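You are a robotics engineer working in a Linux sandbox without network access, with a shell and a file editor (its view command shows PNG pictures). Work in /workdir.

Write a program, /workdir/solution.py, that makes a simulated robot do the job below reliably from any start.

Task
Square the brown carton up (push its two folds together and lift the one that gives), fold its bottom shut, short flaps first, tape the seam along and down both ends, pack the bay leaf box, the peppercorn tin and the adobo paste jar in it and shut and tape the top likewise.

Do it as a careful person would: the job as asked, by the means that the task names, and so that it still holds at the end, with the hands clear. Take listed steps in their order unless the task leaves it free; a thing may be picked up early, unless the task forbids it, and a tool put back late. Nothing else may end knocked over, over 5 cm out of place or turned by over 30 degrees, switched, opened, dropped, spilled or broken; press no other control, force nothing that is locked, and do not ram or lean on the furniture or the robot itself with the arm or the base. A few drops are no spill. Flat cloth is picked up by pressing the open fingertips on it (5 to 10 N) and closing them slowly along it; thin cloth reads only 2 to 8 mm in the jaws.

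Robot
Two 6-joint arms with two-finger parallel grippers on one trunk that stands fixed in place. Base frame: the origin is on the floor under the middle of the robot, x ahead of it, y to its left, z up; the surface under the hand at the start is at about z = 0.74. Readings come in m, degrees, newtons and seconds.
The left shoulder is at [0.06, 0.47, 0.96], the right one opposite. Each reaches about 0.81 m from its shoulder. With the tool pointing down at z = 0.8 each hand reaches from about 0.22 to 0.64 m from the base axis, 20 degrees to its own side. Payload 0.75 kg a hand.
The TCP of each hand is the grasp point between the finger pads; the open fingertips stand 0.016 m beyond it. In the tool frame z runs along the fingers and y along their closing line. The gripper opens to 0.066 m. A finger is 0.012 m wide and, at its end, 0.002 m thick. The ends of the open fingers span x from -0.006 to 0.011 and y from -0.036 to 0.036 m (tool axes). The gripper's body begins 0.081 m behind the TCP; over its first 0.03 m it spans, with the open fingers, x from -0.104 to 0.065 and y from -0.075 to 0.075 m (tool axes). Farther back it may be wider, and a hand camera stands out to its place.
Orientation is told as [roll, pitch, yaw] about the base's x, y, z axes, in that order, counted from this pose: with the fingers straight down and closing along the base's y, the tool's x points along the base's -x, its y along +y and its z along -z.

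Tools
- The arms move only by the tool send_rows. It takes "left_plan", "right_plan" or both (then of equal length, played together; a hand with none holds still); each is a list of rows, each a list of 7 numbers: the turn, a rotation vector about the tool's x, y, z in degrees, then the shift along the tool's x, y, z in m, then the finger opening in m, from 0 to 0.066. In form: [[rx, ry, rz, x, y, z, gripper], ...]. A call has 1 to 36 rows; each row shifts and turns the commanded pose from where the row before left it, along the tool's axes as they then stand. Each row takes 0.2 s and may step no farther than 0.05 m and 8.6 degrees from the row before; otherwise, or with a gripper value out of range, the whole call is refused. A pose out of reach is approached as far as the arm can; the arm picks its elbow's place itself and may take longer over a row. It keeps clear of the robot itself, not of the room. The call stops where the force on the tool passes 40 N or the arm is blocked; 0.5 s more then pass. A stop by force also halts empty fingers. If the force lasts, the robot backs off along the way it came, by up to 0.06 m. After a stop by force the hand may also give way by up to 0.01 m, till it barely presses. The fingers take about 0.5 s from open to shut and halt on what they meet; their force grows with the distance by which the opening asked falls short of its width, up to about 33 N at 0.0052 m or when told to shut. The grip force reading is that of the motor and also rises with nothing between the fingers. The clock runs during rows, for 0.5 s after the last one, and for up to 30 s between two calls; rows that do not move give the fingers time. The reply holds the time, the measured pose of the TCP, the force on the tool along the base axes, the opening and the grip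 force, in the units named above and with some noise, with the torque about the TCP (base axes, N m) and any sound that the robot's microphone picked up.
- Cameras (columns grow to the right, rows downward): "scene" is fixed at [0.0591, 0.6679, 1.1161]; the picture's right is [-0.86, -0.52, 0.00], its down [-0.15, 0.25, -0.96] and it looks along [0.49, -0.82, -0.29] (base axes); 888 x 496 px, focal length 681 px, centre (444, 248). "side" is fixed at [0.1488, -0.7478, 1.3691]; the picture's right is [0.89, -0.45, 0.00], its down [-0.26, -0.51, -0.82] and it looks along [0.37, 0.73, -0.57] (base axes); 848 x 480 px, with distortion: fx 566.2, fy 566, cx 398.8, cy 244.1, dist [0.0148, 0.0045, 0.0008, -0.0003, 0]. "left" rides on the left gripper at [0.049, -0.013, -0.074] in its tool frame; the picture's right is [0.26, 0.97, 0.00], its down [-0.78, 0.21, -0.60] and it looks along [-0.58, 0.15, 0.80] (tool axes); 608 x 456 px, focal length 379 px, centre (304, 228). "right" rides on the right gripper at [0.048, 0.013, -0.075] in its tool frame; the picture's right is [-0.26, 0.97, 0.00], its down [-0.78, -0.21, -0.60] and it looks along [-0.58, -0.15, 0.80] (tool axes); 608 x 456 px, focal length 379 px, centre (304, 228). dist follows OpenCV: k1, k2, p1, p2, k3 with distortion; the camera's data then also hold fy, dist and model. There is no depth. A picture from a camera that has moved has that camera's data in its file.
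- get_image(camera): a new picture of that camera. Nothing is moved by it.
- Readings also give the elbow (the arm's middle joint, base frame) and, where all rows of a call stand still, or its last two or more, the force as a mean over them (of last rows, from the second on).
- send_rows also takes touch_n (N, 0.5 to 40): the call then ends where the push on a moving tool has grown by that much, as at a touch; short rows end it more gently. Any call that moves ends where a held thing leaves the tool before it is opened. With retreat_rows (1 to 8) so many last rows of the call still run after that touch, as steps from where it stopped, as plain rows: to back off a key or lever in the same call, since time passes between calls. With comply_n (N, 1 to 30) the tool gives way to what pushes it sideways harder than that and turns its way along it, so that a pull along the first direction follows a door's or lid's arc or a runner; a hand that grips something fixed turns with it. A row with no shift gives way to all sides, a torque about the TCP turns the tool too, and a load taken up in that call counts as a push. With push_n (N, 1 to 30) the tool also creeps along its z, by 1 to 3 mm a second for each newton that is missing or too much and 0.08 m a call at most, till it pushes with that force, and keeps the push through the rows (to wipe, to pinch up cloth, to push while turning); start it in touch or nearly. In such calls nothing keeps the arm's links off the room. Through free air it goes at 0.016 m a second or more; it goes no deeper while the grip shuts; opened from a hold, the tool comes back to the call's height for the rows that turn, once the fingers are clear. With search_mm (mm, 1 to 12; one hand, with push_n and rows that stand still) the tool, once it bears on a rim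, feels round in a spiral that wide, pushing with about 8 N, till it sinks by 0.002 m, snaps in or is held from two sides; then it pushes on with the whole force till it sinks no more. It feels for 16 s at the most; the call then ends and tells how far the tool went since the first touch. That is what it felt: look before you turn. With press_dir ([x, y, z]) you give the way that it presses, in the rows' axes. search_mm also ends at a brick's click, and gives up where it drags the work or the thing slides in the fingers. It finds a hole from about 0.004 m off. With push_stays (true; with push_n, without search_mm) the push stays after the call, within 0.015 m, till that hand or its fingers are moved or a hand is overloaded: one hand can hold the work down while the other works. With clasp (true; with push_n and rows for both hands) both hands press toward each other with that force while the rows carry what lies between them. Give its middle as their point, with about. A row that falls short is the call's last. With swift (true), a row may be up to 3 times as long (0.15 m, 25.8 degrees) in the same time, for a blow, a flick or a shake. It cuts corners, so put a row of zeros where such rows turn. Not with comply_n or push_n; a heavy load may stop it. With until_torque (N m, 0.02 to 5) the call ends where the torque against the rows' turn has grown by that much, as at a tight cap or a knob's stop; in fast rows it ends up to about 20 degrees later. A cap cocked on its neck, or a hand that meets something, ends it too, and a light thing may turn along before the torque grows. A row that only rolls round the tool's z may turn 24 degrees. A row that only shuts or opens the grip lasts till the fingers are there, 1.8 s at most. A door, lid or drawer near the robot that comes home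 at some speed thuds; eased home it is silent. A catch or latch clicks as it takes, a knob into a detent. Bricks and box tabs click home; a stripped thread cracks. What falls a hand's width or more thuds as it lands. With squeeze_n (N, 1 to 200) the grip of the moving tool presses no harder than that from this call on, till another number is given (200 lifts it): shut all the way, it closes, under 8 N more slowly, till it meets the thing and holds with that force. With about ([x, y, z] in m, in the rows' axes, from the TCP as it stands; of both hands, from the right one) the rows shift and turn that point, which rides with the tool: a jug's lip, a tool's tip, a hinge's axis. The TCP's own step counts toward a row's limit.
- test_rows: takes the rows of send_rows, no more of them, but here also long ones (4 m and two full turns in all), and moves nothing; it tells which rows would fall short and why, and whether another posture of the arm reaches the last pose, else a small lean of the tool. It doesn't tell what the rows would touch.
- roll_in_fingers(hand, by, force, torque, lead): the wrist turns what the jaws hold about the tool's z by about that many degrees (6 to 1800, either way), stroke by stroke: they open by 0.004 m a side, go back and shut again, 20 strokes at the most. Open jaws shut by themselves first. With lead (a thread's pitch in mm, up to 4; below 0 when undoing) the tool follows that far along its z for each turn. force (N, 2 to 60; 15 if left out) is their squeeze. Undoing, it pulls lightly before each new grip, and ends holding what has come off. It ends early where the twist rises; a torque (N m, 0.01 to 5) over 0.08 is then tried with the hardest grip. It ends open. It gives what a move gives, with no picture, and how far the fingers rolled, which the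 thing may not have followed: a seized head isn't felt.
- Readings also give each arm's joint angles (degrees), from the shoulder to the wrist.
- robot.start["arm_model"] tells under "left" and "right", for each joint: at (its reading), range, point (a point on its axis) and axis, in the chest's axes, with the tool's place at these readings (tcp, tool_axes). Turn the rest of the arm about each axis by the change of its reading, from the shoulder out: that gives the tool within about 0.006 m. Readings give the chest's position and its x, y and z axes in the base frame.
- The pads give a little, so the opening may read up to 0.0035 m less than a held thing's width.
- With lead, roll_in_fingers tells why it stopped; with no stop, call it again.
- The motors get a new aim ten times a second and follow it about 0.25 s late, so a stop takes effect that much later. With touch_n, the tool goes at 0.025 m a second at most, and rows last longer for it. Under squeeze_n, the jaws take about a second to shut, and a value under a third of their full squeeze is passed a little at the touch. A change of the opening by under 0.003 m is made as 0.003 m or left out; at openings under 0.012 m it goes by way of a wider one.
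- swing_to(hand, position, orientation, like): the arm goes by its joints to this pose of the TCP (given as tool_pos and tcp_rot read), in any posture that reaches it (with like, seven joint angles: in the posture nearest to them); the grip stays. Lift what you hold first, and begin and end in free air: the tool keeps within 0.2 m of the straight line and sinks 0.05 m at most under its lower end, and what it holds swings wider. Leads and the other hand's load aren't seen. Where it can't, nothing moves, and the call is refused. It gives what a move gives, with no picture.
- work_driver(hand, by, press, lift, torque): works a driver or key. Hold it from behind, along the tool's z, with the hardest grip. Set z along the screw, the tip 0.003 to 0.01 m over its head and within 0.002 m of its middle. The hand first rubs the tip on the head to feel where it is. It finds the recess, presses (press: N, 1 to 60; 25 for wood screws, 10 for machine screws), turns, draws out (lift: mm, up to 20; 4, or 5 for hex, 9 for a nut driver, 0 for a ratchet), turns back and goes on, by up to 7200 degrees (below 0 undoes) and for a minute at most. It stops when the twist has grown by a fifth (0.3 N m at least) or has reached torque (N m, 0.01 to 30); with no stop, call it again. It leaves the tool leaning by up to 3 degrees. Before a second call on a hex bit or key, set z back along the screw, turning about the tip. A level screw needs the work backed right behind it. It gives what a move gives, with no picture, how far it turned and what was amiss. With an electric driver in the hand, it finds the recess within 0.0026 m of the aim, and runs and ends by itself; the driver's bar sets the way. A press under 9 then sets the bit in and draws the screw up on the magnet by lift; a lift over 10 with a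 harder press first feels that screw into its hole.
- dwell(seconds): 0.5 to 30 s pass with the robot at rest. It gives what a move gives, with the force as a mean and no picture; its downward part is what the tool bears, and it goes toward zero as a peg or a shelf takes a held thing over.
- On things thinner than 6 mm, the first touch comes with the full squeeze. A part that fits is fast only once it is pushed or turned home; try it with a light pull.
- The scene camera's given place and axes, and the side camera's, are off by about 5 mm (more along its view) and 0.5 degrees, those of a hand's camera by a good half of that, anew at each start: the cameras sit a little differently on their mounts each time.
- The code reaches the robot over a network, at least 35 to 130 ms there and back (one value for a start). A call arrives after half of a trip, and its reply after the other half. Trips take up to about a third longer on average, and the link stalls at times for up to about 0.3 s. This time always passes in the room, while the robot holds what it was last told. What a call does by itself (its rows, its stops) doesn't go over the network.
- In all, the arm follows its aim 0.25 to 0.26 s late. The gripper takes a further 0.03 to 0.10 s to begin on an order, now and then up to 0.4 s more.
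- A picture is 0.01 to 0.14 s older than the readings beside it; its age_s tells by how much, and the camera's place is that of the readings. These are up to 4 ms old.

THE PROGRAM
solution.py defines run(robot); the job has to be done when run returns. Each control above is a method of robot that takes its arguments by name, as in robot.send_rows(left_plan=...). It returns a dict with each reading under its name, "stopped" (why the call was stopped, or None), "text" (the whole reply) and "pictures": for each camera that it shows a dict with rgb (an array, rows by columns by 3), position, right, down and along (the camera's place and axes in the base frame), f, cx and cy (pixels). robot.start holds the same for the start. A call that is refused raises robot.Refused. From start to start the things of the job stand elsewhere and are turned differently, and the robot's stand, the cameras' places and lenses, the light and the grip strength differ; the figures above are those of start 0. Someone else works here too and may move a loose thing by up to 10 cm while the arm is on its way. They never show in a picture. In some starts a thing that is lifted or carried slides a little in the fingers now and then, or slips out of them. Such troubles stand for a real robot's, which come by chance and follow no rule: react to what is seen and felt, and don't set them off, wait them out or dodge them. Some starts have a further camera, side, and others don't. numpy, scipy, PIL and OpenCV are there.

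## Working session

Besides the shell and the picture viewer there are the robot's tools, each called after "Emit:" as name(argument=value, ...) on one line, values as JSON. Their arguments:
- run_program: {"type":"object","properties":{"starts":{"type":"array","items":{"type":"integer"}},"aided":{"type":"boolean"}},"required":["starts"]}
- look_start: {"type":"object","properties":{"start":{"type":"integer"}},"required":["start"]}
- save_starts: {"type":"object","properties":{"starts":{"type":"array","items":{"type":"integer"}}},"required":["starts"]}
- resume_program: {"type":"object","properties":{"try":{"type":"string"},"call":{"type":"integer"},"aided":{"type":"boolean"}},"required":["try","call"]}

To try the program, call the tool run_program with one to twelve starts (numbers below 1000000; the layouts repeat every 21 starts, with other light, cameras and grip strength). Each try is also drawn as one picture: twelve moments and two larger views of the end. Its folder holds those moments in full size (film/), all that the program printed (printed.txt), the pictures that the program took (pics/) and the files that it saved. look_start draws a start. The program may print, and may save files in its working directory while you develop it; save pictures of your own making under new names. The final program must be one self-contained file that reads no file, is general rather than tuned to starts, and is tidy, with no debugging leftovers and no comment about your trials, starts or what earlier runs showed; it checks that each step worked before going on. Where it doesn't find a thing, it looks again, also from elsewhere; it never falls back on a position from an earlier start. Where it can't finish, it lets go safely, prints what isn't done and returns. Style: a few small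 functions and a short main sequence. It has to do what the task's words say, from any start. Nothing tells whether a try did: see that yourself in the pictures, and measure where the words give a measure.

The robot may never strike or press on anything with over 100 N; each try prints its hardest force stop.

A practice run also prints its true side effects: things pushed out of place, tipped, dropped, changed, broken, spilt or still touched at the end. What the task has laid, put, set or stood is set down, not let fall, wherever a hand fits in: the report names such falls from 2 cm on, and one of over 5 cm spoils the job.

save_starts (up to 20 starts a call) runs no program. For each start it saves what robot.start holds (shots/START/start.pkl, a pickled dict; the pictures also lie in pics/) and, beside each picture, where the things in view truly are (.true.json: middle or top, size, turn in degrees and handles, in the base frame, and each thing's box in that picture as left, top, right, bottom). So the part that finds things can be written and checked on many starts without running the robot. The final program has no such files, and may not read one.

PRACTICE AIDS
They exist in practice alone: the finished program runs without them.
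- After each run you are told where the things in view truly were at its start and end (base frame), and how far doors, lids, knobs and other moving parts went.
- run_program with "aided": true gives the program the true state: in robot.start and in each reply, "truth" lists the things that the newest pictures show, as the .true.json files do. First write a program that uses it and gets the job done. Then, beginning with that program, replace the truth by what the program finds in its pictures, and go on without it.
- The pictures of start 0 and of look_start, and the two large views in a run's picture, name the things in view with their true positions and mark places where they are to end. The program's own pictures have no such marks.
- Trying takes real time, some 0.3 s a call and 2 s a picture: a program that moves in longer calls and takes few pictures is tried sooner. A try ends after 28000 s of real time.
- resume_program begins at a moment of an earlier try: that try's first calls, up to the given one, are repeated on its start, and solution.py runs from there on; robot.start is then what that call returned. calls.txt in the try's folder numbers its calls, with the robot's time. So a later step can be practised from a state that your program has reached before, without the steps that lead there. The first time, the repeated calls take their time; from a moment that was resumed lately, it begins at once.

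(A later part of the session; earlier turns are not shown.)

```bash
cd /workdir && python3 tools/dry2.py "[16,9]" s 2>&1 | grep -E "t_|plan" | cut -c1-250; sed -n 196,212p src/e_carton.py
```

```text
plan     site [ 0.363 -0.166] -100 cost 2.0 {} present 11.1
plan     site [ 0.402 -0.181] -98 cost 0.0 {} 
plan     site [ 0.429 -0.176] -91 cost 5.2 {10: 1.9, 12: 2.7} 
plan     site [ 0.402 -0.181] -98 cost 0.0 {} 
plan     site [ 0.365 -0.18 ] -95 cost 0.9 {} 
plan     site [ 0.417 -0.195] -90 cost 0.8 {} 
plan     site [ 0.331 -0.667] 9 cost 0.5 {} 
plan     site [ 0.331 -0.6  ] 9 cost 0.1 {} 
t_tape1     site [ 0.429 -0.176] -91 cost 5.2 {10: 1.9, 12: 2.7} present 16.5
t_tape1     site [ 0.429 -0.176] -91 cost 5.2 {10: 1.9, 12: 2.7} present 5.2
t_spin     site [ 0.38 -0.18] -97 cost 20.5 {2: 6.3, 6: 13.0, 8: 0.9} present 54.9
t_spin     site [ 0.38 -0.18] -97 cost 20.5 {2: 6.3, 6: 13.0, 8: 0.9} present 20.5
t_tape2     site [ 0.402 -0.181] -98 cost 0.0 {} present 0.2
     ado 3.1 l az-47 t5 a0 l0 v0 [0.31 0.03]l az15 t5 a0 l0 v0; t_tape1:fold_long_flaps:119 l platform 7; t_tape1:fold_long_flaps:127 l platform 7; t_spin:steer:200 l platform 5; t_spin:steer:202 l platform 5; t_spin:steer:203 l platform 9; t_spin:st
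plan     site [ 0.392 -0.208] -82 cost 4.3 {} present 102.1
plan     site [ 0.38  -0.204] -99 cost 0.4 {} 
plan     site [ 0.425 -0.2  ] -98 cost 4.5 {4: 1.2, 8: 0.6, 12: 2.2} 
plan     site [ 0.38  -0.208] -99 cost 0.0 {} 
plan     site [ 0.402 -0.18 ] -98 cost 0.3 {} 
plan     site [ 0.399 -0.256] -92 cost 2.4 {} 
plan     site [ 0.454 -0.653] 6 cost 0.8 {} 
plan     site [ 0.454 -0.638] 6 cost 0.4 {} 
t_tape1     site [ 0.425 -0.2  ] -98 cost 4.5 {4: 1.2, 8: 0.6, 12: 2.2} present 287.6
t_tape1     site [ 0.425 -0.2  ] -98 cost 4.5 {4: 1.2, 8: 0.6, 12: 2.2} present 4.5
t_spin     site [ 0.406 -0.199] -80 cost 10.7 {0: 0.9, 6: 6.3, 8: 2.9} present 52.9
t_spin     site [ 0.406 -0.199] -80 cost 10.7 {0: 0.9, 6: 6.3, 8: 2.9} present 10.7
t_tape2     site [ 0.406 -0.21 ] -98 cost 0.3 {} present 1.5
     ado 3.8 l az-37 t40 a0 l0 v0 [0.33 0.06]l az-5 t40 a0 l0 v0; t_tape1:fold_long_flaps:119 l platform 12; t_tape1:fold_long_flaps:127 l platform 12; t_spin:steer:203 l platform 8; t_spin:steer:206 l platform 8
def steer(rig, start, end):
    """Holds the carton between two fingertips and turns it on the table, by a quarter turn at most."""
    wall = 90 * round((95 - (start.yaw + end.yaw) / 2) / 90)
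    rig.travel(*above(steering(start, wall, 0.03), 0.13))
    rig.go(*steering(start, wall, 0.015), 0.02)
    rig.settle(*rig.arms)
    rig.go(*steering(start, wall), 0.006)
    rig.go(*steering(start, wall, 0, 8))
    show('clasp')
    count = 2 + int(max(abs(end.yaw - start.yaw) / 3.5, np.linalg.norm(end.place - start.place) / 0.007))
    rig.move(*zip(*[steering(start.toward(end, t), wall, 0, 8) for t in np.linspace(0, 1, count)]))
    show('turned')
    rig.go(*steering(end, wall))
    rig.go(*steering(end, wall, 0.02), 0.007)
    rig.go(*above(steering(end, wall, 0.035), 0.14))
```

```bash
cd /workdir && for d in runs/0[67]*_start*; do s=${d##*start}; m=$((s % 21)); if [ $m = 16 ] || [ $m = 9 ]; then echo "$d L$m $(grep -c TROUBLE $d/log.txt) last: $(grep CHECKPOINT $d/log.txt | tail -1)"; fi; done 2>/dev/null | tail -12
```

```text
runs/066_start37 L16 0 last: CHECKPOINT survey 48
runs/067_start58 L16 4 last: CHECKPOINT plan 48
runs/069_start324 L9 4 last: CHECKPOINT upend 146
runs/069_start331 L16 7 last: CHECKPOINT b_tape1 382
runs/070_start345 L9 0 last: CHECKPOINT pack3 308
runs/070_start352 L16 6 last: CHECKPOINT pack1 250
runs/072_start387 L9 0 last: CHECKPOINT gun 1153
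runs/072_start394 L16 0 last: CHECKPOINT gun 879
runs/073_start408 L9 0 last: CHECKPOINT round 170 259.8
```

```bash
cd /workdir && awk '/CHECKPOINT t_tape1/,/CHECKPOINT t_spin/' runs/072_start394/log.txt | cut -c1-200 | head -40
```

```text
CHECKPOINT t_tape1 761
    site [ 0.38 -0.18] -97 cost 25.8 {2: 6.3, 6: 13.0, 8: 6.2} present 33.2
[766] clasp 229 t=1347 l:e1/0/1 F-7/16/6 o0 r:e-1/-1/-0 F3/-12/-8 o54 w 89.7 b 90/90/90/90 t 90/90/90/90 314/-174/792 82/90
[767] clasp 229 t=1348 l:e1/0/-4 F12/-0/-12 o0 r:e-1/-0/-3 F4/-10/-11 o54 w 89.7 b 90/90/90/90 t 90/90/90/90 314/-174/796 82/90
[768] clasp 229 t=1350 l:e-2/1/-6 F11/-0/-12 o0 r:e-3/0/-3 F3/-9/-9 o54 w 89.7 b 90/90/90/90 t 90/90/90/90 312/-174/811 83/89
[769] clasp 228 t=1354 l:e-1/1/-6 F11/1/-13 o0 r:e2/-0/-2 F5/-9/-10 o54 w 89.7 b 90/90/90/90 t 90/90/90/90 313/-175/790 84/75
[770] down t=1356 l:e2/0/4 F-7/19/7 o0 r:e7/-0/8 F-4/-8/21 o54 w 89.7 b 90/90/90/90 t 90/90/90/90 307/-176/794 85/90
[773] free t=1360 l:e-1/2/-2 F8/-7/-6 o0 r:e-3/-0/-6 F-1/1/-6 o54 w 89.6 b 90/90/90/90 t 90/90/90/90 307/-181/792 84/90
      saw carton [ 0.387 -0.186] -94.9 err [4 2] 0.7   w 89.6 | upr/-97/0.0/90/90/90/90 0.78 62.1k | upr/-97/0.0/90/90/90/90 0.77 62.1k
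    site [ 0.38 -0.18] -97 cost 25.8 {2: 6.3, 6: 13.0, 8: 6.2} present 30.7
[783] clasp t=1379 l:e4/2/1 F6/2/0 o0 r:e-0/-2/-2 F-0/-10/3 o0 w 89.6 b 90/90/90/90 t 90/90/90/90 309/-180/792 84/90
[784] turned t=1382 l:e1/3/1 F-5/15/6 o0 r:e-1/1/-0 F-0/-9/-6 o0 w 89.7 b 90/90/90/90 t 90/90/90/90 327/-143/792 52/90
      saw carton [ 0.394 -0.188] -127.2 err [6 1] 0.9   w 89.6 | upr/-130/0.0/90/90/90/90 0.77 65.0k | upr/-95/0.0/90/90/90/90 0.77 65.0k
[797] clasp t=1406 l:e-4/-3/3 F-10/12/4 o0 r:e3/-2/2 F11/-6/-4 o0 w 89.6 b 90/90/90/90 t 90/90/90/90 328/-146/792 53/90
    MOVED leaflet [0.632, -0.264, 0.873] [0.638, -0.265, 0.873] -82.0 -83.0 0 calls 797 798
[798] turned t=1412 l:e5/3/3 F-5/17/6 o0 r:e3/-0/1 F1/-8/-9 o0 w 89.6 b 90/90/90/90 t 90/90/90/90 441/-131/792 -37/90
      saw carton [ 0.401 -0.191] -216.6 err [6 2] 0.2   w 89.6 | upr/-220/0.0/90/90/90/90 0.63 60.0k | upr/-127/0.0/90/90/90/90 0.28 33.5k
[811] clasp t=1436 l:e-4/-3/-1 F-9/10/6 o0 r:e2/-4/-0 F13/-4/0 o0 w 89.7 b 90/90/90/90 t 90/90/90/90 441/-134/792 -36/90
[812] turned t=1440 l:e5/2/-1 F-6/17/5 o0 r:e0/-2/-3 F6/-10/-7 o0 w 89.7 b 90/90/90/90 t 90/90/90/90 469/-198/792 -97/90
      saw carton [ 0.397 -0.187] -276.8 err [4 2] 0.9   w 89.6 | upr/-278/0.0/90/90/90/90 0.80 64.2k | upr/-217/0.0/90/90/90/90 0.81 64.2k
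CHECKPOINT t_spin 819
```

Emit:
run_program(starts=[411,412,413,414,415,416,417,418,419,420,421,422], aided=true)

```text
start 411: the program ran to its end; ended at 725 s after 421 calls; force stops 0; side effects: parcel gun on the floor; picture: runs/074_start411/film.png
truly, at the start (base frame, m): brown carton middle [0.495, -0.234, 0.742], turned -100.0 degrees; bay leaf box middle [0.56, 0.159, 0.762], turned -58.0 degrees; brown carton inside top [0.451, -0.227, 0.818], turned -100.0 degrees; peppercorn tin middle [0.489, 0.121, 0.764], turned -62.0 degrees; adobo paste jar middle [0.419, 0.083, 0.764], turned -62.0 degrees; brown carton left bottom flap middle [0.417, -0.185, 0.748], turned to 0.0 degrees (shut 90.0, open 0.0); brown carton front bottom flap middle [0.408, -0.219, 0.742], turned to 0.0 degrees (shut 90.0, open 0.0); brown carton left wall middle [0.501, -0.2, 0.748], turned to 2.0 degrees (shut 90.0, open 0.0); brown carton back bottom flap middle [0.383, -0.367, 0.751], turned to 0.0 degrees (shut 90.0, open 0.0); brown carton back wall middle [0.47, -0.382, 0.751], turned to 178.0 degrees (shut 90.0, open 0.0); brown carton right bottom flap middle [0.381, -0.403, 0.744], turned to -0.0 degrees (shut 90.0, open 0.0); brown carton left top flap middle [0.585, -0.214, 0.748], turned to 0.0 degrees (shut 90.0, open 0.0); brown carton front top flap middle [0.583, -0.249, 0.742], turned to 0.0 degrees (shut 90.0, open 0.0); brown carton right wall middle [0.465, -0.417, 0.744], turned to 2.0 degrees (shut 90.0, open 0.0); pink tray middle [0.489, 0.121, 0.747], turned -62.0 degrees; brown carton back top flap middle [0.558, -0.397, 0.751], turned to 0.0 degrees (shut 90.0, open 0.0)
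truly, at the end (base frame, m): brown carton middle [0.489, -0.199, 0.866], turned 84.0 degrees; bay leaf box middle [0.56, 0.16, 0.762], turned -58.0 degrees; brown carton inside top [0.412, -0.191, 0.911], turned 84.0 degrees; peppercorn tin middle [0.489, 0.122, 0.764], turned -62.0 degrees; adobo paste jar middle [0.419, 0.084, 0.764], turned -62.0 degrees; brown carton right bottom flap middle [0.42, -0.117, 0.913], turned to 90.0 degrees (shut 90.0, open 0.0); brown carton back bottom flap middle [0.374, -0.186, 0.917], turned to 90.3 degrees (shut 90.0, open 0.0); brown carton front bottom flap middle [0.451, -0.195, 0.917], turned to 90.3 degrees (shut 90.0, open 0.0); brown carton right wall middle [0.424, -0.079, 0.866], turned to 89.5 degrees (shut 90.0, open 0.0); brown carton back wall middle [0.336, -0.182, 0.866], turned to 90.5 degrees (shut 90.0, open 0.0); brown carton left bottom flap middle [0.405, -0.263, 0.913], turned to 90.0 degrees (shut 90.0, open 0.0); brown carton right top flap middle [0.424, -0.079, 0.782], turned to 0.0 degrees (shut 90.0, open 0.0); brown carton left wall middle [0.4, -0.301, 0.866], turned to 89.5 degrees (shut 90.0, open 0.0); brown carton back top flap middle [0.336, -0.182, 0.778], turned to 0.7 degrees (shut 90.0, open 0.0); brown carton front top flap middle [0.488, -0.199, 0.778], turned to 1.0 degrees (shut 90.0, open 0.0); brown carton left top flap middle [0.401, -0.301, 0.782], turned to 0.7 degrees (shut 90.0, open 0.0)
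truly, parts that move: brown carton left bottom flap turns from 90 (shut) to 0 (open) degrees: 0 at the start, 0 to 114.5 on the way, 90 at the end; brown carton front bottom flap turns from 90 (shut) to 0 (open) degrees: 0 at the start, -1.5 to 90.3 on the way, 90.3 at the end; brown carton left wall turns from 90 (shut) to 0 (open) degrees: 2 at the start, 2 to 135 on the way, 89.5 at the end; brown carton back bottom flap turns from 90 (shut) to 0 (open) degrees: 0 at the start, -1.5 to 90.3 on the way, 90.3 at the end; brown carton back wall turns from 90 (shut) to 0 (open) degrees: 178 at the start, 45 to 178 on the way, 90.5 at the end; brown carton right bottom flap turns from 90 (shut) to 0 (open) degrees: -0 at the start, -0.1 to 111.4 on the way, 90 at the end; brown carton left top flap turns from 90 (shut) to 0 (open) degrees: 0 at the start, 0 to 0.8 on the way, 0.7 at the end; brown carton front top flap turns from 90 (shut) to 0 (open) degrees: 0 at the start, -2.2 to 1.4 on the way, 1 at the end
Stopped, as the tape gun was not found. Not done: taping the other end of its bottom; laying it on its side; standing it up; packing thing 1 of 3; packing thing 2 of 3; packing thing 3 of 3; shutting its top and taping one end; turning it round again; taping the other end of its top; putting the tape gun back
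Not cleared away, as the tape gun was not found

start 412: the program ran to its end; ended at 1661 s after 964 calls; force stops 0; side effects: none; picture: runs/074_start412/film.png
truly, at the start (base frame, m): brown carton middle [0.495, -0.145, 0.742], turned -90.0 degrees; bay leaf box middle [0.533, 0.188, 0.762], turned -1.0 degrees; brown carton inside top [0.45, -0.145, 0.818], turned -90.0 degrees; peppercorn tin middle [0.526, 0.108, 0.764], turned -5.0 degrees; adobo paste jar middle [0.519, 0.028, 0.764], turned -5.0 degrees; brown carton left bottom flap middle [0.41, -0.11, 0.748], turned to 0.0 degrees (shut 90.0, open 0.0); brown carton front bottom flap middle [0.406, -0.145, 0.742], turned to 0.0 degrees (shut 90.0, open 0.0); pink tray middle [0.526, 0.108, 0.747], turned -5.0 degrees; brown carton left wall middle [0.495, -0.11, 0.748], turned to 2.0 degrees (shut 90.0, open 0.0); brown carton back bottom flap middle [0.406, -0.295, 0.751], turned to 0.0 degrees (shut 90.0, open 0.0); brown carton right bottom flap middle [0.41, -0.33, 0.744], turned to -0.0 degrees (shut 90.0, open 0.0); brown carton back wall middle [0.495, -0.295, 0.751], turned to 178.0 degrees (shut 90.0, open 0.0); brown carton left top flap middle [0.58, -0.11, 0.748], turned to 0.0 degrees (shut 90.0, open 0.0); brown carton front top flap middle [0.584, -0.145, 0.742], turned to 0.0 degrees (shut 90.0, open 0.0); brown carton right wall middle [0.495, -0.33, 0.744], turned to 2.0 degrees (shut 90.0, open 0.0); brown carton back top flap middle [0.584, -0.295, 0.751], turned to 0.0 degrees (shut 90.0, open 0.0)
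truly, at the end (base frame, m): brown carton middle [0.504, -0.176, 0.792], turned -101.0 degrees; bay leaf box middle [0.393, -0.202, 0.765], turned -10.0 degrees; brown carton inside top [0.429, -0.162, 0.748], turned -101.0 degrees; peppercorn tin middle [0.389, -0.11, 0.768], turned 126.0 degrees; adobo paste jar middle [0.481, -0.123, 0.768], turned -33.0 degrees; brown carton left top flap middle [0.442, -0.09, 0.839], turned to 90.0 degrees (shut 90.0, open 0.0); red tape gun middle [0.51, -0.545, 0.769], turned -2.0 degrees; brown carton back top flap middle [0.391, -0.155, 0.843], turned to 90.3 degrees (shut 90.0, open 0.0); brown carton front top flap middle [0.467, -0.169, 0.843], turned to 90.3 degrees (shut 90.0, open 0.0); brown carton left wall middle [0.449, -0.052, 0.792], turned to 89.7 degrees (shut 90.0, open 0.0); brown carton right top flap middle [0.415, -0.235, 0.839], turned to 90.0 degrees (shut 90.0, open 0.0); brown carton back wall middle [0.353, -0.148, 0.792], turned to 90.3 degrees (shut 90.0, open 0.0); brown carton right wall middle [0.407, -0.272, 0.792], turned to 89.7 degrees (shut 90.0, open 0.0); brown carton left bottom flap middle [0.442, -0.09, 0.745], turned to 89.7 degrees (shut 90.0, open 0.0); brown carton back bottom flap middle [0.391, -0.155, 0.742], turned to 90.0 degrees (shut 90.0, open 0.0); brown carton front bottom flap middle [0.467, -0.169, 0.742], turned to 90.0 degrees (shut 90.0, open 0.0)
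truly, parts that move: brown carton left bottom flap turns from 90 (shut) to 0 (open) degrees: 0 at the start, 0 to 123.4 on the way, 89.7 at the end; brown carton front bottom flap turns from 90 (shut) to 0 (open) degrees: 0 at the start, 0 to 90.6 on the way, 90 at the end; brown carton left wall turns from 90 (shut) to 0 (open) degrees: 2 at the start, 2 to 135 on the way, 89.7 at the end; brown carton back bottom flap turns from 90 (shut) to 0 (open) degrees: 0 at the start, 0 to 90.3 on the way, 90 at the end; brown carton right bottom flap turns from 90 (shut) to 0 (open) degrees: -0 at the start, -0 to 114.5 on the way, 89.7 at the end; brown carton back wall turns from 90 (shut) to 0 (open) degrees: 178 at the start, 45 to 178 on the way, 90.3 at the end; brown carton left top flap turns from 90 (shut) to 0 (open) degrees: 0 at the start, -0.3 to 113.1 on the way, 90 at the end; brown carton front top flap turns from 90 (shut) to 0 (open) degrees: 0 at the start, -2.4 to 90.3 on the way, 90.3 at the end
The carton is packed, and taped below and above.

start 413: the program ran to its end; ended at 1467 s after 804 calls; force stops 0; side effects: none; picture: runs/074_start413/film.png
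truly, at the start (base frame, m): brown carton middle [0.414, -0.201, 0.742], turned -69.0 degrees; bay leaf box middle [0.304, 0.048, 0.762], turned 105.0 degrees; brown carton inside top [0.372, -0.217, 0.818], turned -69.0 degrees; peppercorn tin middle [0.382, 0.063, 0.764], turned 101.0 degrees; adobo paste jar middle [0.461, 0.078, 0.764], turned 101.0 degrees; pink tray middle [0.382, 0.063, 0.747], turned 101.0 degrees; brown carton back wall middle [0.468, -0.341, 0.751], turned to 178.0 degrees (shut 90.0, open 0.0); brown carton back bottom flap middle [0.385, -0.373, 0.751], turned to 0.0 degrees (shut 90.0, open 0.0); brown carton back top flap middle [0.551, -0.309, 0.751], turned to 0.0 degrees (shut 90.0, open 0.0); red tape gun middle [0.408, -0.549, 0.769], turned 16.0 degrees; brown carton front bottom flap middle [0.331, -0.233, 0.742], turned to 0.0 degrees (shut 90.0, open 0.0); brown carton left wall middle [0.401, -0.168, 0.748], turned to 2.0 degrees (shut 90.0, open 0.0); brown carton front top flap middle [0.497, -0.169, 0.742], turned to 0.0 degrees (shut 90.0, open 0.0); brown carton left bottom flap middle [0.322, -0.199, 0.748], turned to 0.0 degrees (shut 90.0, open 0.0); brown carton left top flap middle [0.48, -0.138, 0.748], turned to 0.0 degrees (shut 90.0, open 0.0); leaflet middle [0.723, -0.139, 0.873], turned -83.0 degrees
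truly, at the end (base frame, m): brown carton middle [0.493, -0.189, 0.792], turned -97.0 degrees; bay leaf box middle [0.384, -0.226, 0.765], turned 173.0 degrees; brown carton inside top [0.417, -0.179, 0.748], turned -97.0 degrees; peppercorn tin middle [0.373, -0.145, 0.767], turned -146.0 degrees; adobo paste jar middle [0.458, -0.143, 0.768], turned 93.0 degrees; red tape gun middle [0.409, -0.547, 0.769], turned 15.0 degrees; brown carton left top flap middle [0.426, -0.107, 0.839], turned to 90.0 degrees (shut 90.0, open 0.0); brown carton right top flap middle [0.408, -0.253, 0.839], turned to 90.0 degrees (shut 90.0, open 0.0); brown carton back top flap middle [0.378, -0.176, 0.843], turned to 90.3 degrees (shut 90.0, open 0.0); brown carton right wall middle [0.403, -0.291, 0.792], turned to 89.5 degrees (shut 90.0, open 0.0); brown carton left wall middle [0.43, -0.069, 0.792], turned to 89.5 degrees (shut 90.0, open 0.0); brown carton front top flap middle [0.455, -0.184, 0.843], turned to 90.3 degrees (shut 90.0, open 0.0); brown carton back wall middle [0.34, -0.171, 0.792], turned to 90.5 degrees (shut 90.0, open 0.0); pink tray middle [0.382, 0.063, 0.747], turned 101.0 degrees; brown carton left bottom flap middle [0.426, -0.107, 0.745], turned to 89.7 degrees (shut 90.0, open 0.0); brown carton back bottom flap middle [0.378, -0.176, 0.742], turned to 90.0 degrees (shut 90.0, open 0.0)
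truly, parts that move: brown carton back wall turns from 90 (shut) to 0 (open) degrees: 178 at the start, 45 to 178 on the way, 90.5 at the end; brown carton back bottom flap turns from 90 (shut) to 0 (open) degrees: 0 at the start, 0 to 90.3 on the way, 90 at the end; brown carton back top flap turns from 90 (shut) to 0 (open) degrees: 0 at the start, -0.6 to 90.3 on the way, 90.3 at the end; brown carton front bottom flap turns from 90 (shut) to 0 (open) degrees: 0 at the start, 0 to 90.5 on the way, 90 at the end; brown carton left wall turns from 90 (shut) to 0 (open) degrees: 2 at the start, 2 to 135 on the way, 89.5 at the end; brown carton front top flap turns from 90 (shut) to 0 (open) degrees: 0 at the start, -2.3 to 90.3 on the way, 90.3 at the end; brown carton left bottom flap turns from 90 (shut) to 0 (open) degrees: 0 at the start, 0 to 118.1 on the way, 89.7 at the end; brown carton left top flap turns from 90 (shut) to 0 (open) degrees: 0 at the start, 0 to 114.9 on the way, 90 at the end
The carton is packed, and taped below and above.

start 414: the program ran to its end; ended at 1452 s after 827 calls; force stops 1, the hardest at 42 N; side effects: none; picture: runs/074_start414/film.png
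truly, at the start (base frame, m): bay leaf box middle [0.511, 0.006, 0.762], turned -178.0 degrees; brown carton inside top [0.42, -0.25, 0.818], turned -87.0 degrees; peppercorn tin middle [0.515, 0.086, 0.764], turned 178.0 degrees; adobo paste jar middle [0.518, 0.166, 0.764], turned 178.0 degrees; brown carton back wall middle [0.472, -0.397, 0.751], turned to 178.0 degrees (shut 90.0, open 0.0); brown carton back bottom flap middle [0.383, -0.402, 0.751], turned to 0.0 degrees (shut 90.0, open 0.0); brown carton front bottom flap middle [0.376, -0.252, 0.742], turned to 0.0 degrees (shut 90.0, open 0.0); brown carton left bottom flap middle [0.378, -0.217, 0.748], turned to 0.0 degrees (shut 90.0, open 0.0); brown carton right bottom flap middle [0.389, -0.437, 0.744], turned to -0.0 degrees (shut 90.0, open 0.0); brown carton left wall middle [0.462, -0.213, 0.748], turned to 2.0 degrees (shut 90.0, open 0.0); brown carton right wall middle [0.474, -0.433, 0.744], turned to 2.0 degrees (shut 90.0, open 0.0); brown carton back top flap middle [0.561, -0.393, 0.751], turned to 0.0 degrees (shut 90.0, open 0.0); brown carton front top flap middle [0.553, -0.243, 0.742], turned to 0.0 degrees (shut 90.0, open 0.0); brown carton left top flap middle [0.547, -0.208, 0.748], turned to 0.0 degrees (shut 90.0, open 0.0); brown carton right top flap middle [0.559, -0.428, 0.744], turned to -0.0 degrees (shut 90.0, open 0.0); leaflet middle [0.74, -0.25, 0.873], turned -88.0 degrees
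truly, at the end (base frame, m): brown carton middle [0.351, -0.173, 0.792], turned 81.0 degrees; bay leaf box middle [0.464, -0.143, 0.765], turned 171.0 degrees; brown carton inside top [0.427, -0.185, 0.748], turned 81.0 degrees; peppercorn tin middle [0.469, -0.233, 0.768], turned 154.0 degrees; adobo paste jar middle [0.374, -0.222, 0.768], turned -46.0 degrees; brown carton right top flap middle [0.439, -0.112, 0.841], turned to 87.4 degrees (shut 90.0, open 0.0); brown carton front top flap middle [0.381, -0.178, 0.866], turned to 52.7 degrees (shut 90.0, open 0.0); brown carton back top flap middle [0.473, -0.191, 0.866], turned to 52.7 degrees (shut 90.0, open 0.0); brown carton right wall middle [0.445, -0.074, 0.792], turned to 89.5 degrees (shut 90.0, open 0.0); brown carton left top flap middle [0.416, -0.257, 0.841], turned to 87.4 degrees (shut 90.0, open 0.0); brown carton back wall middle [0.503, -0.196, 0.792], turned to 90.5 degrees (shut 90.0, open 0.0); brown carton right bottom flap middle [0.439, -0.112, 0.745], turned to 89.7 degrees (shut 90.0, open 0.0); brown carton front bottom flap middle [0.389, -0.179, 0.742], turned to 90.0 degrees (shut 90.0, open 0.0); brown carton back bottom flap middle [0.466, -0.19, 0.742], turned to 90.0 degrees (shut 90.0, open 0.0); brown carton left wall middle [0.41, -0.295, 0.792], turned to 89.5 degrees (shut 90.0, open 0.0); pink tray middle [0.515, 0.089, 0.747], turned 177.0 degrees
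truly, parts that move: brown carton back wall turns from 90 (shut) to 0 (open) degrees: 178 at the start, 45 to 178 on the way, 90.5 at the end; brown carton back bottom flap turns from 90 (shut) to 0 (open) degrees: 0 at the start, 0 to 90.3 on the way, 90 at the end; brown carton front bottom flap turns from 90 (shut) to 0 (open) degrees: 0 at the start, 0 to 90.6 on the way, 90 at the end; brown carton left bottom flap turns from 90 (shut) to 0 (open) degrees: 0 at the start, 0 to 118.3 on the way, 89.7 at the end; brown carton right bottom flap turns from 90 (shut) to 0 (open) degrees: -0 at the start, -0 to 114.6 on the way, 89.7 at the end; brown carton left wall turns from 90 (shut) to 0 (open) degrees: 2 at the start, 2 to 135 on the way, 89.5 at the end; brown carton right wall turns from 90 (shut) to 0 (open) degrees: 2 at the start, 2 to 135 on the way, 89.5 at the end; brown carton back top flap turns from 90 (shut) to 0 (open) degrees: 0 at the start, -0.4 to 90.3 on the way, 52.7 at the end
Stopped, as the tape gun was not found. Not done: shutting its top and taping one end; turning it round again; taping the other end of its top; putting the tape gun back
Not cleared away, as the tape gun was not found

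start 415: the program ran to its end; ended at 1448 s after 787 calls; force stops 0; side effects: none; picture: runs/074_start415/film.png
truly, at the start (base frame, m): brown carton middle [0.332, -0.168, 0.742], turned -100.0 degrees; bay leaf box middle [0.492, 0.083, 0.762], turned -115.0 degrees; brown carton inside top [0.288, -0.16, 0.818], turned -100.0 degrees; peppercorn tin middle [0.422, 0.122, 0.764], turned -119.0 degrees; adobo paste jar middle [0.352, 0.161, 0.764], turned -119.0 degrees; leaflet middle [0.622, -0.264, 0.873], turned -80.0 degrees; brown carton back top flap middle [0.393, -0.331, 0.751], turned to 0.0 degrees (shut 90.0, open 0.0); brown carton front top flap middle [0.419, -0.184, 0.742], turned to 0.0 degrees (shut 90.0, open 0.0); brown carton back wall middle [0.305, -0.316, 0.751], turned to 178.0 degrees (shut 90.0, open 0.0); brown carton left top flap middle [0.421, -0.148, 0.748], turned to 0.0 degrees (shut 90.0, open 0.0); brown carton left wall middle [0.338, -0.133, 0.748], turned to 2.0 degrees (shut 90.0, open 0.0); brown carton back bottom flap middle [0.218, -0.3, 0.751], turned to 0.0 degrees (shut 90.0, open 0.0); pink tray middle [0.422, 0.122, 0.747], turned -119.0 degrees; brown carton front bottom flap middle [0.244, -0.152, 0.742], turned to 0.0 degrees (shut 90.0, open 0.0); brown carton left bottom flap middle [0.254, -0.118, 0.748], turned to 0.0 degrees (shut 90.0, open 0.0); red tape gun middle [0.331, -0.597, 0.769], turned 9.0 degrees
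truly, at the end (base frame, m): brown carton middle [0.457, -0.195, 0.792], turned -100.0 degrees; bay leaf box middle [0.345, -0.224, 0.765], turned 169.0 degrees; brown carton inside top [0.382, -0.181, 0.748], turned -100.0 degrees; peppercorn tin middle [0.341, -0.134, 0.768], turned 54.0 degrees; adobo paste jar middle [0.42, -0.148, 0.768], turned -125.0 degrees; red tape gun middle [0.328, -0.595, 0.769], turned 8.0 degrees; brown carton left top flap middle [0.395, -0.109, 0.839], turned to 90.0 degrees (shut 90.0, open 0.0); brown carton back top flap middle [0.343, -0.175, 0.843], turned to 90.3 degrees (shut 90.0, open 0.0); brown carton front top flap middle [0.42, -0.188, 0.843], turned to 90.3 degrees (shut 90.0, open 0.0); brown carton left wall middle [0.402, -0.071, 0.792], turned to 89.8 degrees (shut 90.0, open 0.0); brown carton back wall middle [0.306, -0.168, 0.792], turned to 90.2 degrees (shut 90.0, open 0.0); brown carton right top flap middle [0.368, -0.254, 0.839], turned to 90.0 degrees (shut 90.0, open 0.0); brown carton right wall middle [0.361, -0.291, 0.792], turned to 89.8 degrees (shut 90.0, open 0.0); brown carton left bottom flap middle [0.395, -0.109, 0.745], turned to 89.7 degrees (shut 90.0, open 0.0); brown carton back bottom flap middle [0.343, -0.175, 0.742], turned to 90.0 degrees (shut 90.0, open 0.0); pink tray middle [0.422, 0.122, 0.747], turned -119.0 degrees
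truly, parts that move: brown carton back top flap turns from 90 (shut) to 0 (open) degrees: 0 at the start, -1.3 to 90.3 on the way, 90.3 at the end; brown carton front top flap turns from 90 (shut) to 0 (open) degrees: 0 at the start, -2.3 to 90.3 on the way, 90.3 at the end; brown carton back wall turns from 90 (shut) to 0 (open) degrees: 178 at the start, 45 to 178 on the way, 90.2 at the end; brown carton left top flap turns from 90 (shut) to 0 (open) degrees: 0 at the start, 0 to 112.5 on the way, 90 at the end; brown carton left wall turns from 90 (shut) to 0 (open) degrees: 2 at the start, 2 to 135 on the way, 89.8 at the end; brown carton back bottom flap turns from 90 (shut) to 0 (open) degrees: 0 at the start, -0.1 to 90.3 on the way, 90 at the end; brown carton front bottom flap turns from 90 (shut) to 0 (open) degrees: 0 at the start, 0 to 90.6 on the way, 90 at the end; brown carton left bottom flap turns from 90 (shut) to 0 (open) degrees: 0 at the start, 0 to 119.1 on the way, 89.7 at the end
The carton is packed, and taped below and above.

start 416: the program ran to its end; ended at 1304 s after 746 calls; force stops 0; side effects: none; picture: runs/074_start416/film.png
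truly, at the start (base frame, m): brown carton middle [0.327, -0.218, 0.742], turned -91.0 degrees; bay leaf box middle [0.367, 0.028, 0.762], turned -171.0 degrees; brown carton inside top [0.283, -0.217, 0.818], turned -91.0 degrees; peppercorn tin middle [0.36, 0.108, 0.764], turned -175.0 degrees; adobo paste jar middle [0.353, 0.187, 0.764], turned -175.0 degrees; brown carton back top flap middle [0.413, -0.37, 0.751], turned to 0.0 degrees (shut 90.0, open 0.0); brown carton back wall middle [0.324, -0.368, 0.751], turned to 178.0 degrees (shut 90.0, open 0.0); pink tray middle [0.36, 0.108, 0.747], turned -175.0 degrees; brown carton front top flap middle [0.416, -0.22, 0.742], turned to 0.0 degrees (shut 90.0, open 0.0); brown carton left top flap middle [0.413, -0.185, 0.748], turned to 0.0 degrees (shut 90.0, open 0.0); brown carton left wall middle [0.328, -0.183, 0.748], turned to 2.0 degrees (shut 90.0, open 0.0); leaflet middle [0.652, -0.249, 0.873], turned -88.0 degrees; brown carton back bottom flap middle [0.235, -0.366, 0.751], turned to 0.0 degrees (shut 90.0, open 0.0); brown carton front bottom flap middle [0.238, -0.216, 0.742], turned to 0.0 degrees (shut 90.0, open 0.0); brown carton left bottom flap middle [0.243, -0.181, 0.748], turned to 0.0 degrees (shut 90.0, open 0.0); red tape gun middle [0.346, -0.595, 0.769], turned 15.0 degrees
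truly, at the end (base frame, m): brown carton middle [0.505, -0.187, 0.792], turned -99.0 degrees; adobo paste jar middle [0.47, -0.151, 0.767], turned 152.0 degrees; brown carton left top flap middle [0.441, -0.103, 0.839], turned to 90.0 degrees (shut 90.0, open 0.0); red tape gun middle [0.349, -0.593, 0.769], turned 14.0 degrees; brown carton back top flap middle [0.391, -0.17, 0.843], turned to 90.3 degrees (shut 90.0, open 0.0); brown carton front top flap middle [0.467, -0.181, 0.843], turned to 90.3 degrees (shut 90.0, open 0.0); brown carton left wall middle [0.447, -0.065, 0.792], turned to 89.6 degrees (shut 90.0, open 0.0); brown carton back wall middle [0.353, -0.164, 0.792], turned to 90.4 degrees (shut 90.0, open 0.0); brown carton right top flap middle [0.417, -0.248, 0.839], turned to 90.0 degrees (shut 90.0, open 0.0); brown carton right wall middle [0.411, -0.286, 0.792], turned to 89.6 degrees (shut 90.0, open 0.0); brown carton left bottom flap middle [0.441, -0.103, 0.745], turned to 89.7 degrees (shut 90.0, open 0.0); pink tray middle [0.36, 0.108, 0.747], turned -175.0 degrees; brown carton back bottom flap middle [0.391, -0.17, 0.742], turned to 90.0 degrees (shut 90.0, open 0.0); brown carton front bottom flap middle [0.467, -0.181, 0.742], turned to 90.0 degrees (shut 90.0, open 0.0)
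truly, parts that move: brown carton back top flap turns from 90 (shut) to 0 (open) degrees: 0 at the start, -1.2 to 90.3 on the way, 90.3 at the end; brown carton back wall turns from 90 (shut) to 0 (open) degrees: 178 at the start, 45 to 178 on the way, 90.4 at the end; brown carton front top flap turns from 90 (shut) to 0 (open) degrees: 0 at the start, -2.3 to 90.3 on the way, 90.3 at the end; brown carton left top flap turns from 90 (shut) to 0 (open) degrees: 0 at the start, 0 to 112 on the way, 90 at the end; brown carton left wall turns from 90 (shut) to 0 (open) degrees: 2 at the start, 2 to 135 on the way, 89.6 at the end; brown carton back bottom flap turns from 90 (shut) to 0 (open) degrees: 0 at the start, -0.4 to 90.3 on the way, 90 at the end; brown carton front bottom flap turns from 90 (shut) to 0 (open) degrees: 0 at the start, -0.3 to 90.5 on the way, 90 at the end; brown carton left bottom flap turns from 90 (shut) to 0 (open) degrees: 0 at the start, 0 to 117.5 on the way, 89.7 at the end
The carton is packed, and taped below and above.

start 417: the program ran to its end; ended at 1409 s after 819 calls; force stops 0; side effects: none; picture: runs/074_start417/film.png
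truly, at the start (base frame, m): brown carton middle [0.445, -0.097, 0.742], turned -80.0 degrees; bay leaf box middle [0.356, 0.173, 0.762], turned 80.0 degrees; brown carton inside top [0.401, -0.105, 0.818], turned -80.0 degrees; peppercorn tin middle [0.433, 0.153, 0.764], turned 76.0 degrees; adobo paste jar middle [0.511, 0.134, 0.764], turned 76.0 degrees; pink tray middle [0.433, 0.153, 0.747], turned 76.0 degrees; brown carton left bottom flap middle [0.355, -0.078, 0.748], turned to 0.0 degrees (shut 90.0, open 0.0); brown carton front bottom flap middle [0.357, -0.113, 0.742], turned to 0.0 degrees (shut 90.0, open 0.0); brown carton back bottom flap middle [0.384, -0.26, 0.751], turned to 0.0 degrees (shut 90.0, open 0.0); brown carton left wall middle [0.438, -0.063, 0.748], turned to 2.0 degrees (shut 90.0, open 0.0); brown carton left top flap middle [0.522, -0.047, 0.748], turned to 0.0 degrees (shut 90.0, open 0.0); brown carton right bottom flap middle [0.394, -0.294, 0.744], turned to -0.0 degrees (shut 90.0, open 0.0); brown carton back wall middle [0.472, -0.245, 0.751], turned to 178.0 degrees (shut 90.0, open 0.0); brown carton right wall middle [0.478, -0.279, 0.744], turned to 2.0 degrees (shut 90.0, open 0.0); brown carton front top flap middle [0.532, -0.081, 0.742], turned to 0.0 degrees (shut 90.0, open 0.0); brown carton back top flap middle [0.559, -0.229, 0.751], turned to 0.0 degrees (shut 90.0, open 0.0)
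truly, at the end (base frame, m): brown carton middle [0.476, -0.108, 0.792], turned -38.0 degrees; bay leaf box middle [0.447, -0.219, 0.765], turned 53.0 degrees; brown carton inside top [0.429, -0.168, 0.748], turned -38.0 degrees; peppercorn tin middle [0.366, -0.181, 0.768], turned -62.0 degrees; adobo paste jar middle [0.423, -0.107, 0.768], turned 100.0 degrees; red tape gun middle [0.463, -0.515, 0.769], turned -12.0 degrees; brown carton left top flap middle [0.372, -0.122, 0.839], turned to 89.9 degrees (shut 90.0, open 0.0); brown carton right top flap middle [0.487, -0.214, 0.839], turned to 89.9 degrees (shut 90.0, open 0.0); brown carton back top flap middle [0.406, -0.199, 0.843], turned to 90.2 degrees (shut 90.0, open 0.0); brown carton front top flap middle [0.453, -0.138, 0.843], turned to 90.2 degrees (shut 90.0, open 0.0); brown carton right wall middle [0.517, -0.238, 0.792], turned to 89.4 degrees (shut 90.0, open 0.0); brown carton left wall middle [0.341, -0.099, 0.792], turned to 89.4 degrees (shut 90.0, open 0.0); brown carton back wall middle [0.382, -0.229, 0.792], turned to 90.6 degrees (shut 90.0, open 0.0); brown carton right bottom flap middle [0.487, -0.214, 0.745], turned to 89.7 degrees (shut 90.0, open 0.0); brown carton left bottom flap middle [0.372, -0.122, 0.745], turned to 89.7 degrees (shut 90.0, open 0.0); brown carton back bottom flap middle [0.406, -0.199, 0.742], turned to 90.0 degrees (shut 90.0, open 0.0)
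truly, parts that move: brown carton left bottom flap turns from 90 (shut) to 0 (open) degrees: 0 at the start, 0 to 124.3 on the way, 89.7 at the end; brown carton front bottom flap turns from 90 (shut) to 0 (open) degrees: 0 at the start, 0 to 90.3 on the way, 90 at the end; brown carton back bottom flap turns from 90 (shut) to 0 (open) degrees: 0 at the start, 0 to 90.3 on the way, 90 at the end; brown carton left wall turns from 90 (shut) to 0 (open) degrees: 2 at the start, 2 to 135 on the way, 89.4 at the end; brown carton left top flap turns from 90 (shut) to 0 (open) degrees: 0 at the start, 0 to 117.5 on the way, 89.9 at the end; brown carton right bottom flap turns from 90 (shut) to 0 (open) degrees: -0 at the start, -0 to 117.1 on the way, 89.7 at the end; brown carton back wall turns from 90 (shut) to 0 (open) degrees: 178 at the start, 45 to 178 on the way, 90.6 at the end; brown carton right wall turns from 90 (shut) to 0 (open) degrees: 2 at the start, 2 to 135 on the way, 89.4 at the end
Stopped, as the right hand cannot reach [ 0.47  -0.342  0.935]. Not done: turning it round again; taping the other end of its top; putting the tape gun back

start 418: the program ran to its end; ended at 642 s after 367 calls; force stops 0; side effects: parcel gun on the floor; picture: runs/074_start418/film.png
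truly, at the start (base frame, m): brown carton middle [0.44, -0.232, 0.742], turned -81.0 degrees; bay leaf box middle [0.67, 0.122, 0.762], turned -72.0 degrees; brown carton inside top [0.396, -0.239, 0.818], turned -81.0 degrees; peppercorn tin middle [0.593, 0.102, 0.764], turned -76.0 degrees; adobo paste jar middle [0.515, 0.083, 0.764], turned -76.0 degrees; brown carton back bottom flap middle [0.377, -0.394, 0.751], turned to 0.0 degrees (shut 90.0, open 0.0); brown carton front bottom flap middle [0.352, -0.246, 0.742], turned to 0.0 degrees (shut 90.0, open 0.0); brown carton left bottom flap middle [0.35, -0.211, 0.748], turned to 0.0 degrees (shut 90.0, open 0.0); brown carton back wall middle [0.464, -0.38, 0.751], turned to 178.0 degrees (shut 90.0, open 0.0); brown carton left wall middle [0.434, -0.197, 0.748], turned to 2.0 degrees (shut 90.0, open 0.0); brown carton right bottom flap middle [0.386, -0.428, 0.744], turned to -0.0 degrees (shut 90.0, open 0.0); brown carton right wall middle [0.47, -0.415, 0.744], turned to 2.0 degrees (shut 90.0, open 0.0); brown carton back top flap middle [0.552, -0.365, 0.751], turned to 0.0 degrees (shut 90.0, open 0.0); brown carton front top flap middle [0.527, -0.217, 0.742], turned to 0.0 degrees (shut 90.0, open 0.0); brown carton left top flap middle [0.518, -0.183, 0.748], turned to 0.0 degrees (shut 90.0, open 0.0); brown carton right top flap middle [0.554, -0.401, 0.744], turned to -0.0 degrees (shut 90.0, open 0.0)
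truly, at the end (base frame, m): brown carton middle [0.328, -0.166, 0.866], turned -102.0 degrees; bay leaf box middle [0.67, 0.122, 0.762], turned -72.0 degrees; brown carton inside top [0.403, -0.183, 0.911], turned -102.0 degrees; peppercorn tin middle [0.593, 0.102, 0.764], turned -76.0 degrees; adobo paste jar middle [0.515, 0.083, 0.764], turned -76.0 degrees; brown carton left bottom flap middle [0.419, -0.111, 0.915], turned to 87.3 degrees (shut 90.0, open 0.0); brown carton front bottom flap middle [0.358, -0.173, 0.94], turned to 52.7 degrees (shut 90.0, open 0.0); brown carton back bottom flap middle [0.448, -0.193, 0.94], turned to 52.6 degrees (shut 90.0, open 0.0); brown carton left wall middle [0.427, -0.074, 0.866], turned to 89.8 degrees (shut 90.0, open 0.0); brown carton right bottom flap middle [0.387, -0.255, 0.915], turned to 87.3 degrees (shut 90.0, open 0.0); brown carton back wall middle [0.478, -0.2, 0.866], turned to 90.2 degrees (shut 90.0, open 0.0); brown carton left top flap middle [0.427, -0.074, 0.782], turned to 0.0 degrees (shut 90.0, open 0.0); brown carton right wall middle [0.379, -0.292, 0.866], turned to 89.8 degrees (shut 90.0, open 0.0); brown carton front top flap middle [0.328, -0.166, 0.778], turned to 0.5 degrees (shut 90.0, open 0.0); brown carton back top flap middle [0.477, -0.199, 0.778], turned to 1.4 degrees (shut 90.0, open 0.0); brown carton right top flap middle [0.379, -0.291, 0.782], turned to 1.3 degrees (shut 90.0, open 0.0)
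truly, parts that move: brown carton back bottom flap turns from 90 (shut) to 0 (open) degrees: 0 at the start, 0 to 90.3 on the way, 52.6 at the end; brown carton front bottom flap turns from 90 (shut) to 0 (open) degrees: 0 at the start, 0 to 90.3 on the way, 52.7 at the end; brown carton left bottom flap turns from 90 (shut) to 0 (open) degrees: 0 at the start, 0 to 119.4 on the way, 87.3 at the end; brown carton back wall turns from 90 (shut) to 0 (open) degrees: 178 at the start, 45 to 178 on the way, 90.2 at the end; brown carton left wall turns from 90 (shut) to 0 (open) degrees: 2 at the start, 2 to 135 on the way, 89.8 at the end; brown carton right bottom flap turns from 90 (shut) to 0 (open) degrees: -0 at the start, -0 to 116.2 on the way, 87.3 at the end; brown carton right wall turns from 90 (shut) to 0 (open) degrees: 2 at the start, 2 to 135 on the way, 89.8 at the end; brown carton back top flap turns from 90 (shut) to 0 (open) degrees: 0 at the start, -0.7 to 8.8 on the way, 1.4 at the end
Stopped, as the tape gun was not found. Not done: shutting its bottom and taping one end; turning it round; taping the other end of its bottom; laying it on its side; standing it up; packing thing 1 of 3; packing thing 2 of 3; packing thing 3 of 3; shutting its top and taping one end; turning it round again; taping the other end of its top; putting the tape gun back
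Not cleared away, as the tape gun was not found

start 419: the program ran to its end; ended at 819 s after 456 calls; force stops 0; side effects: none; picture: runs/074_start419/film.png
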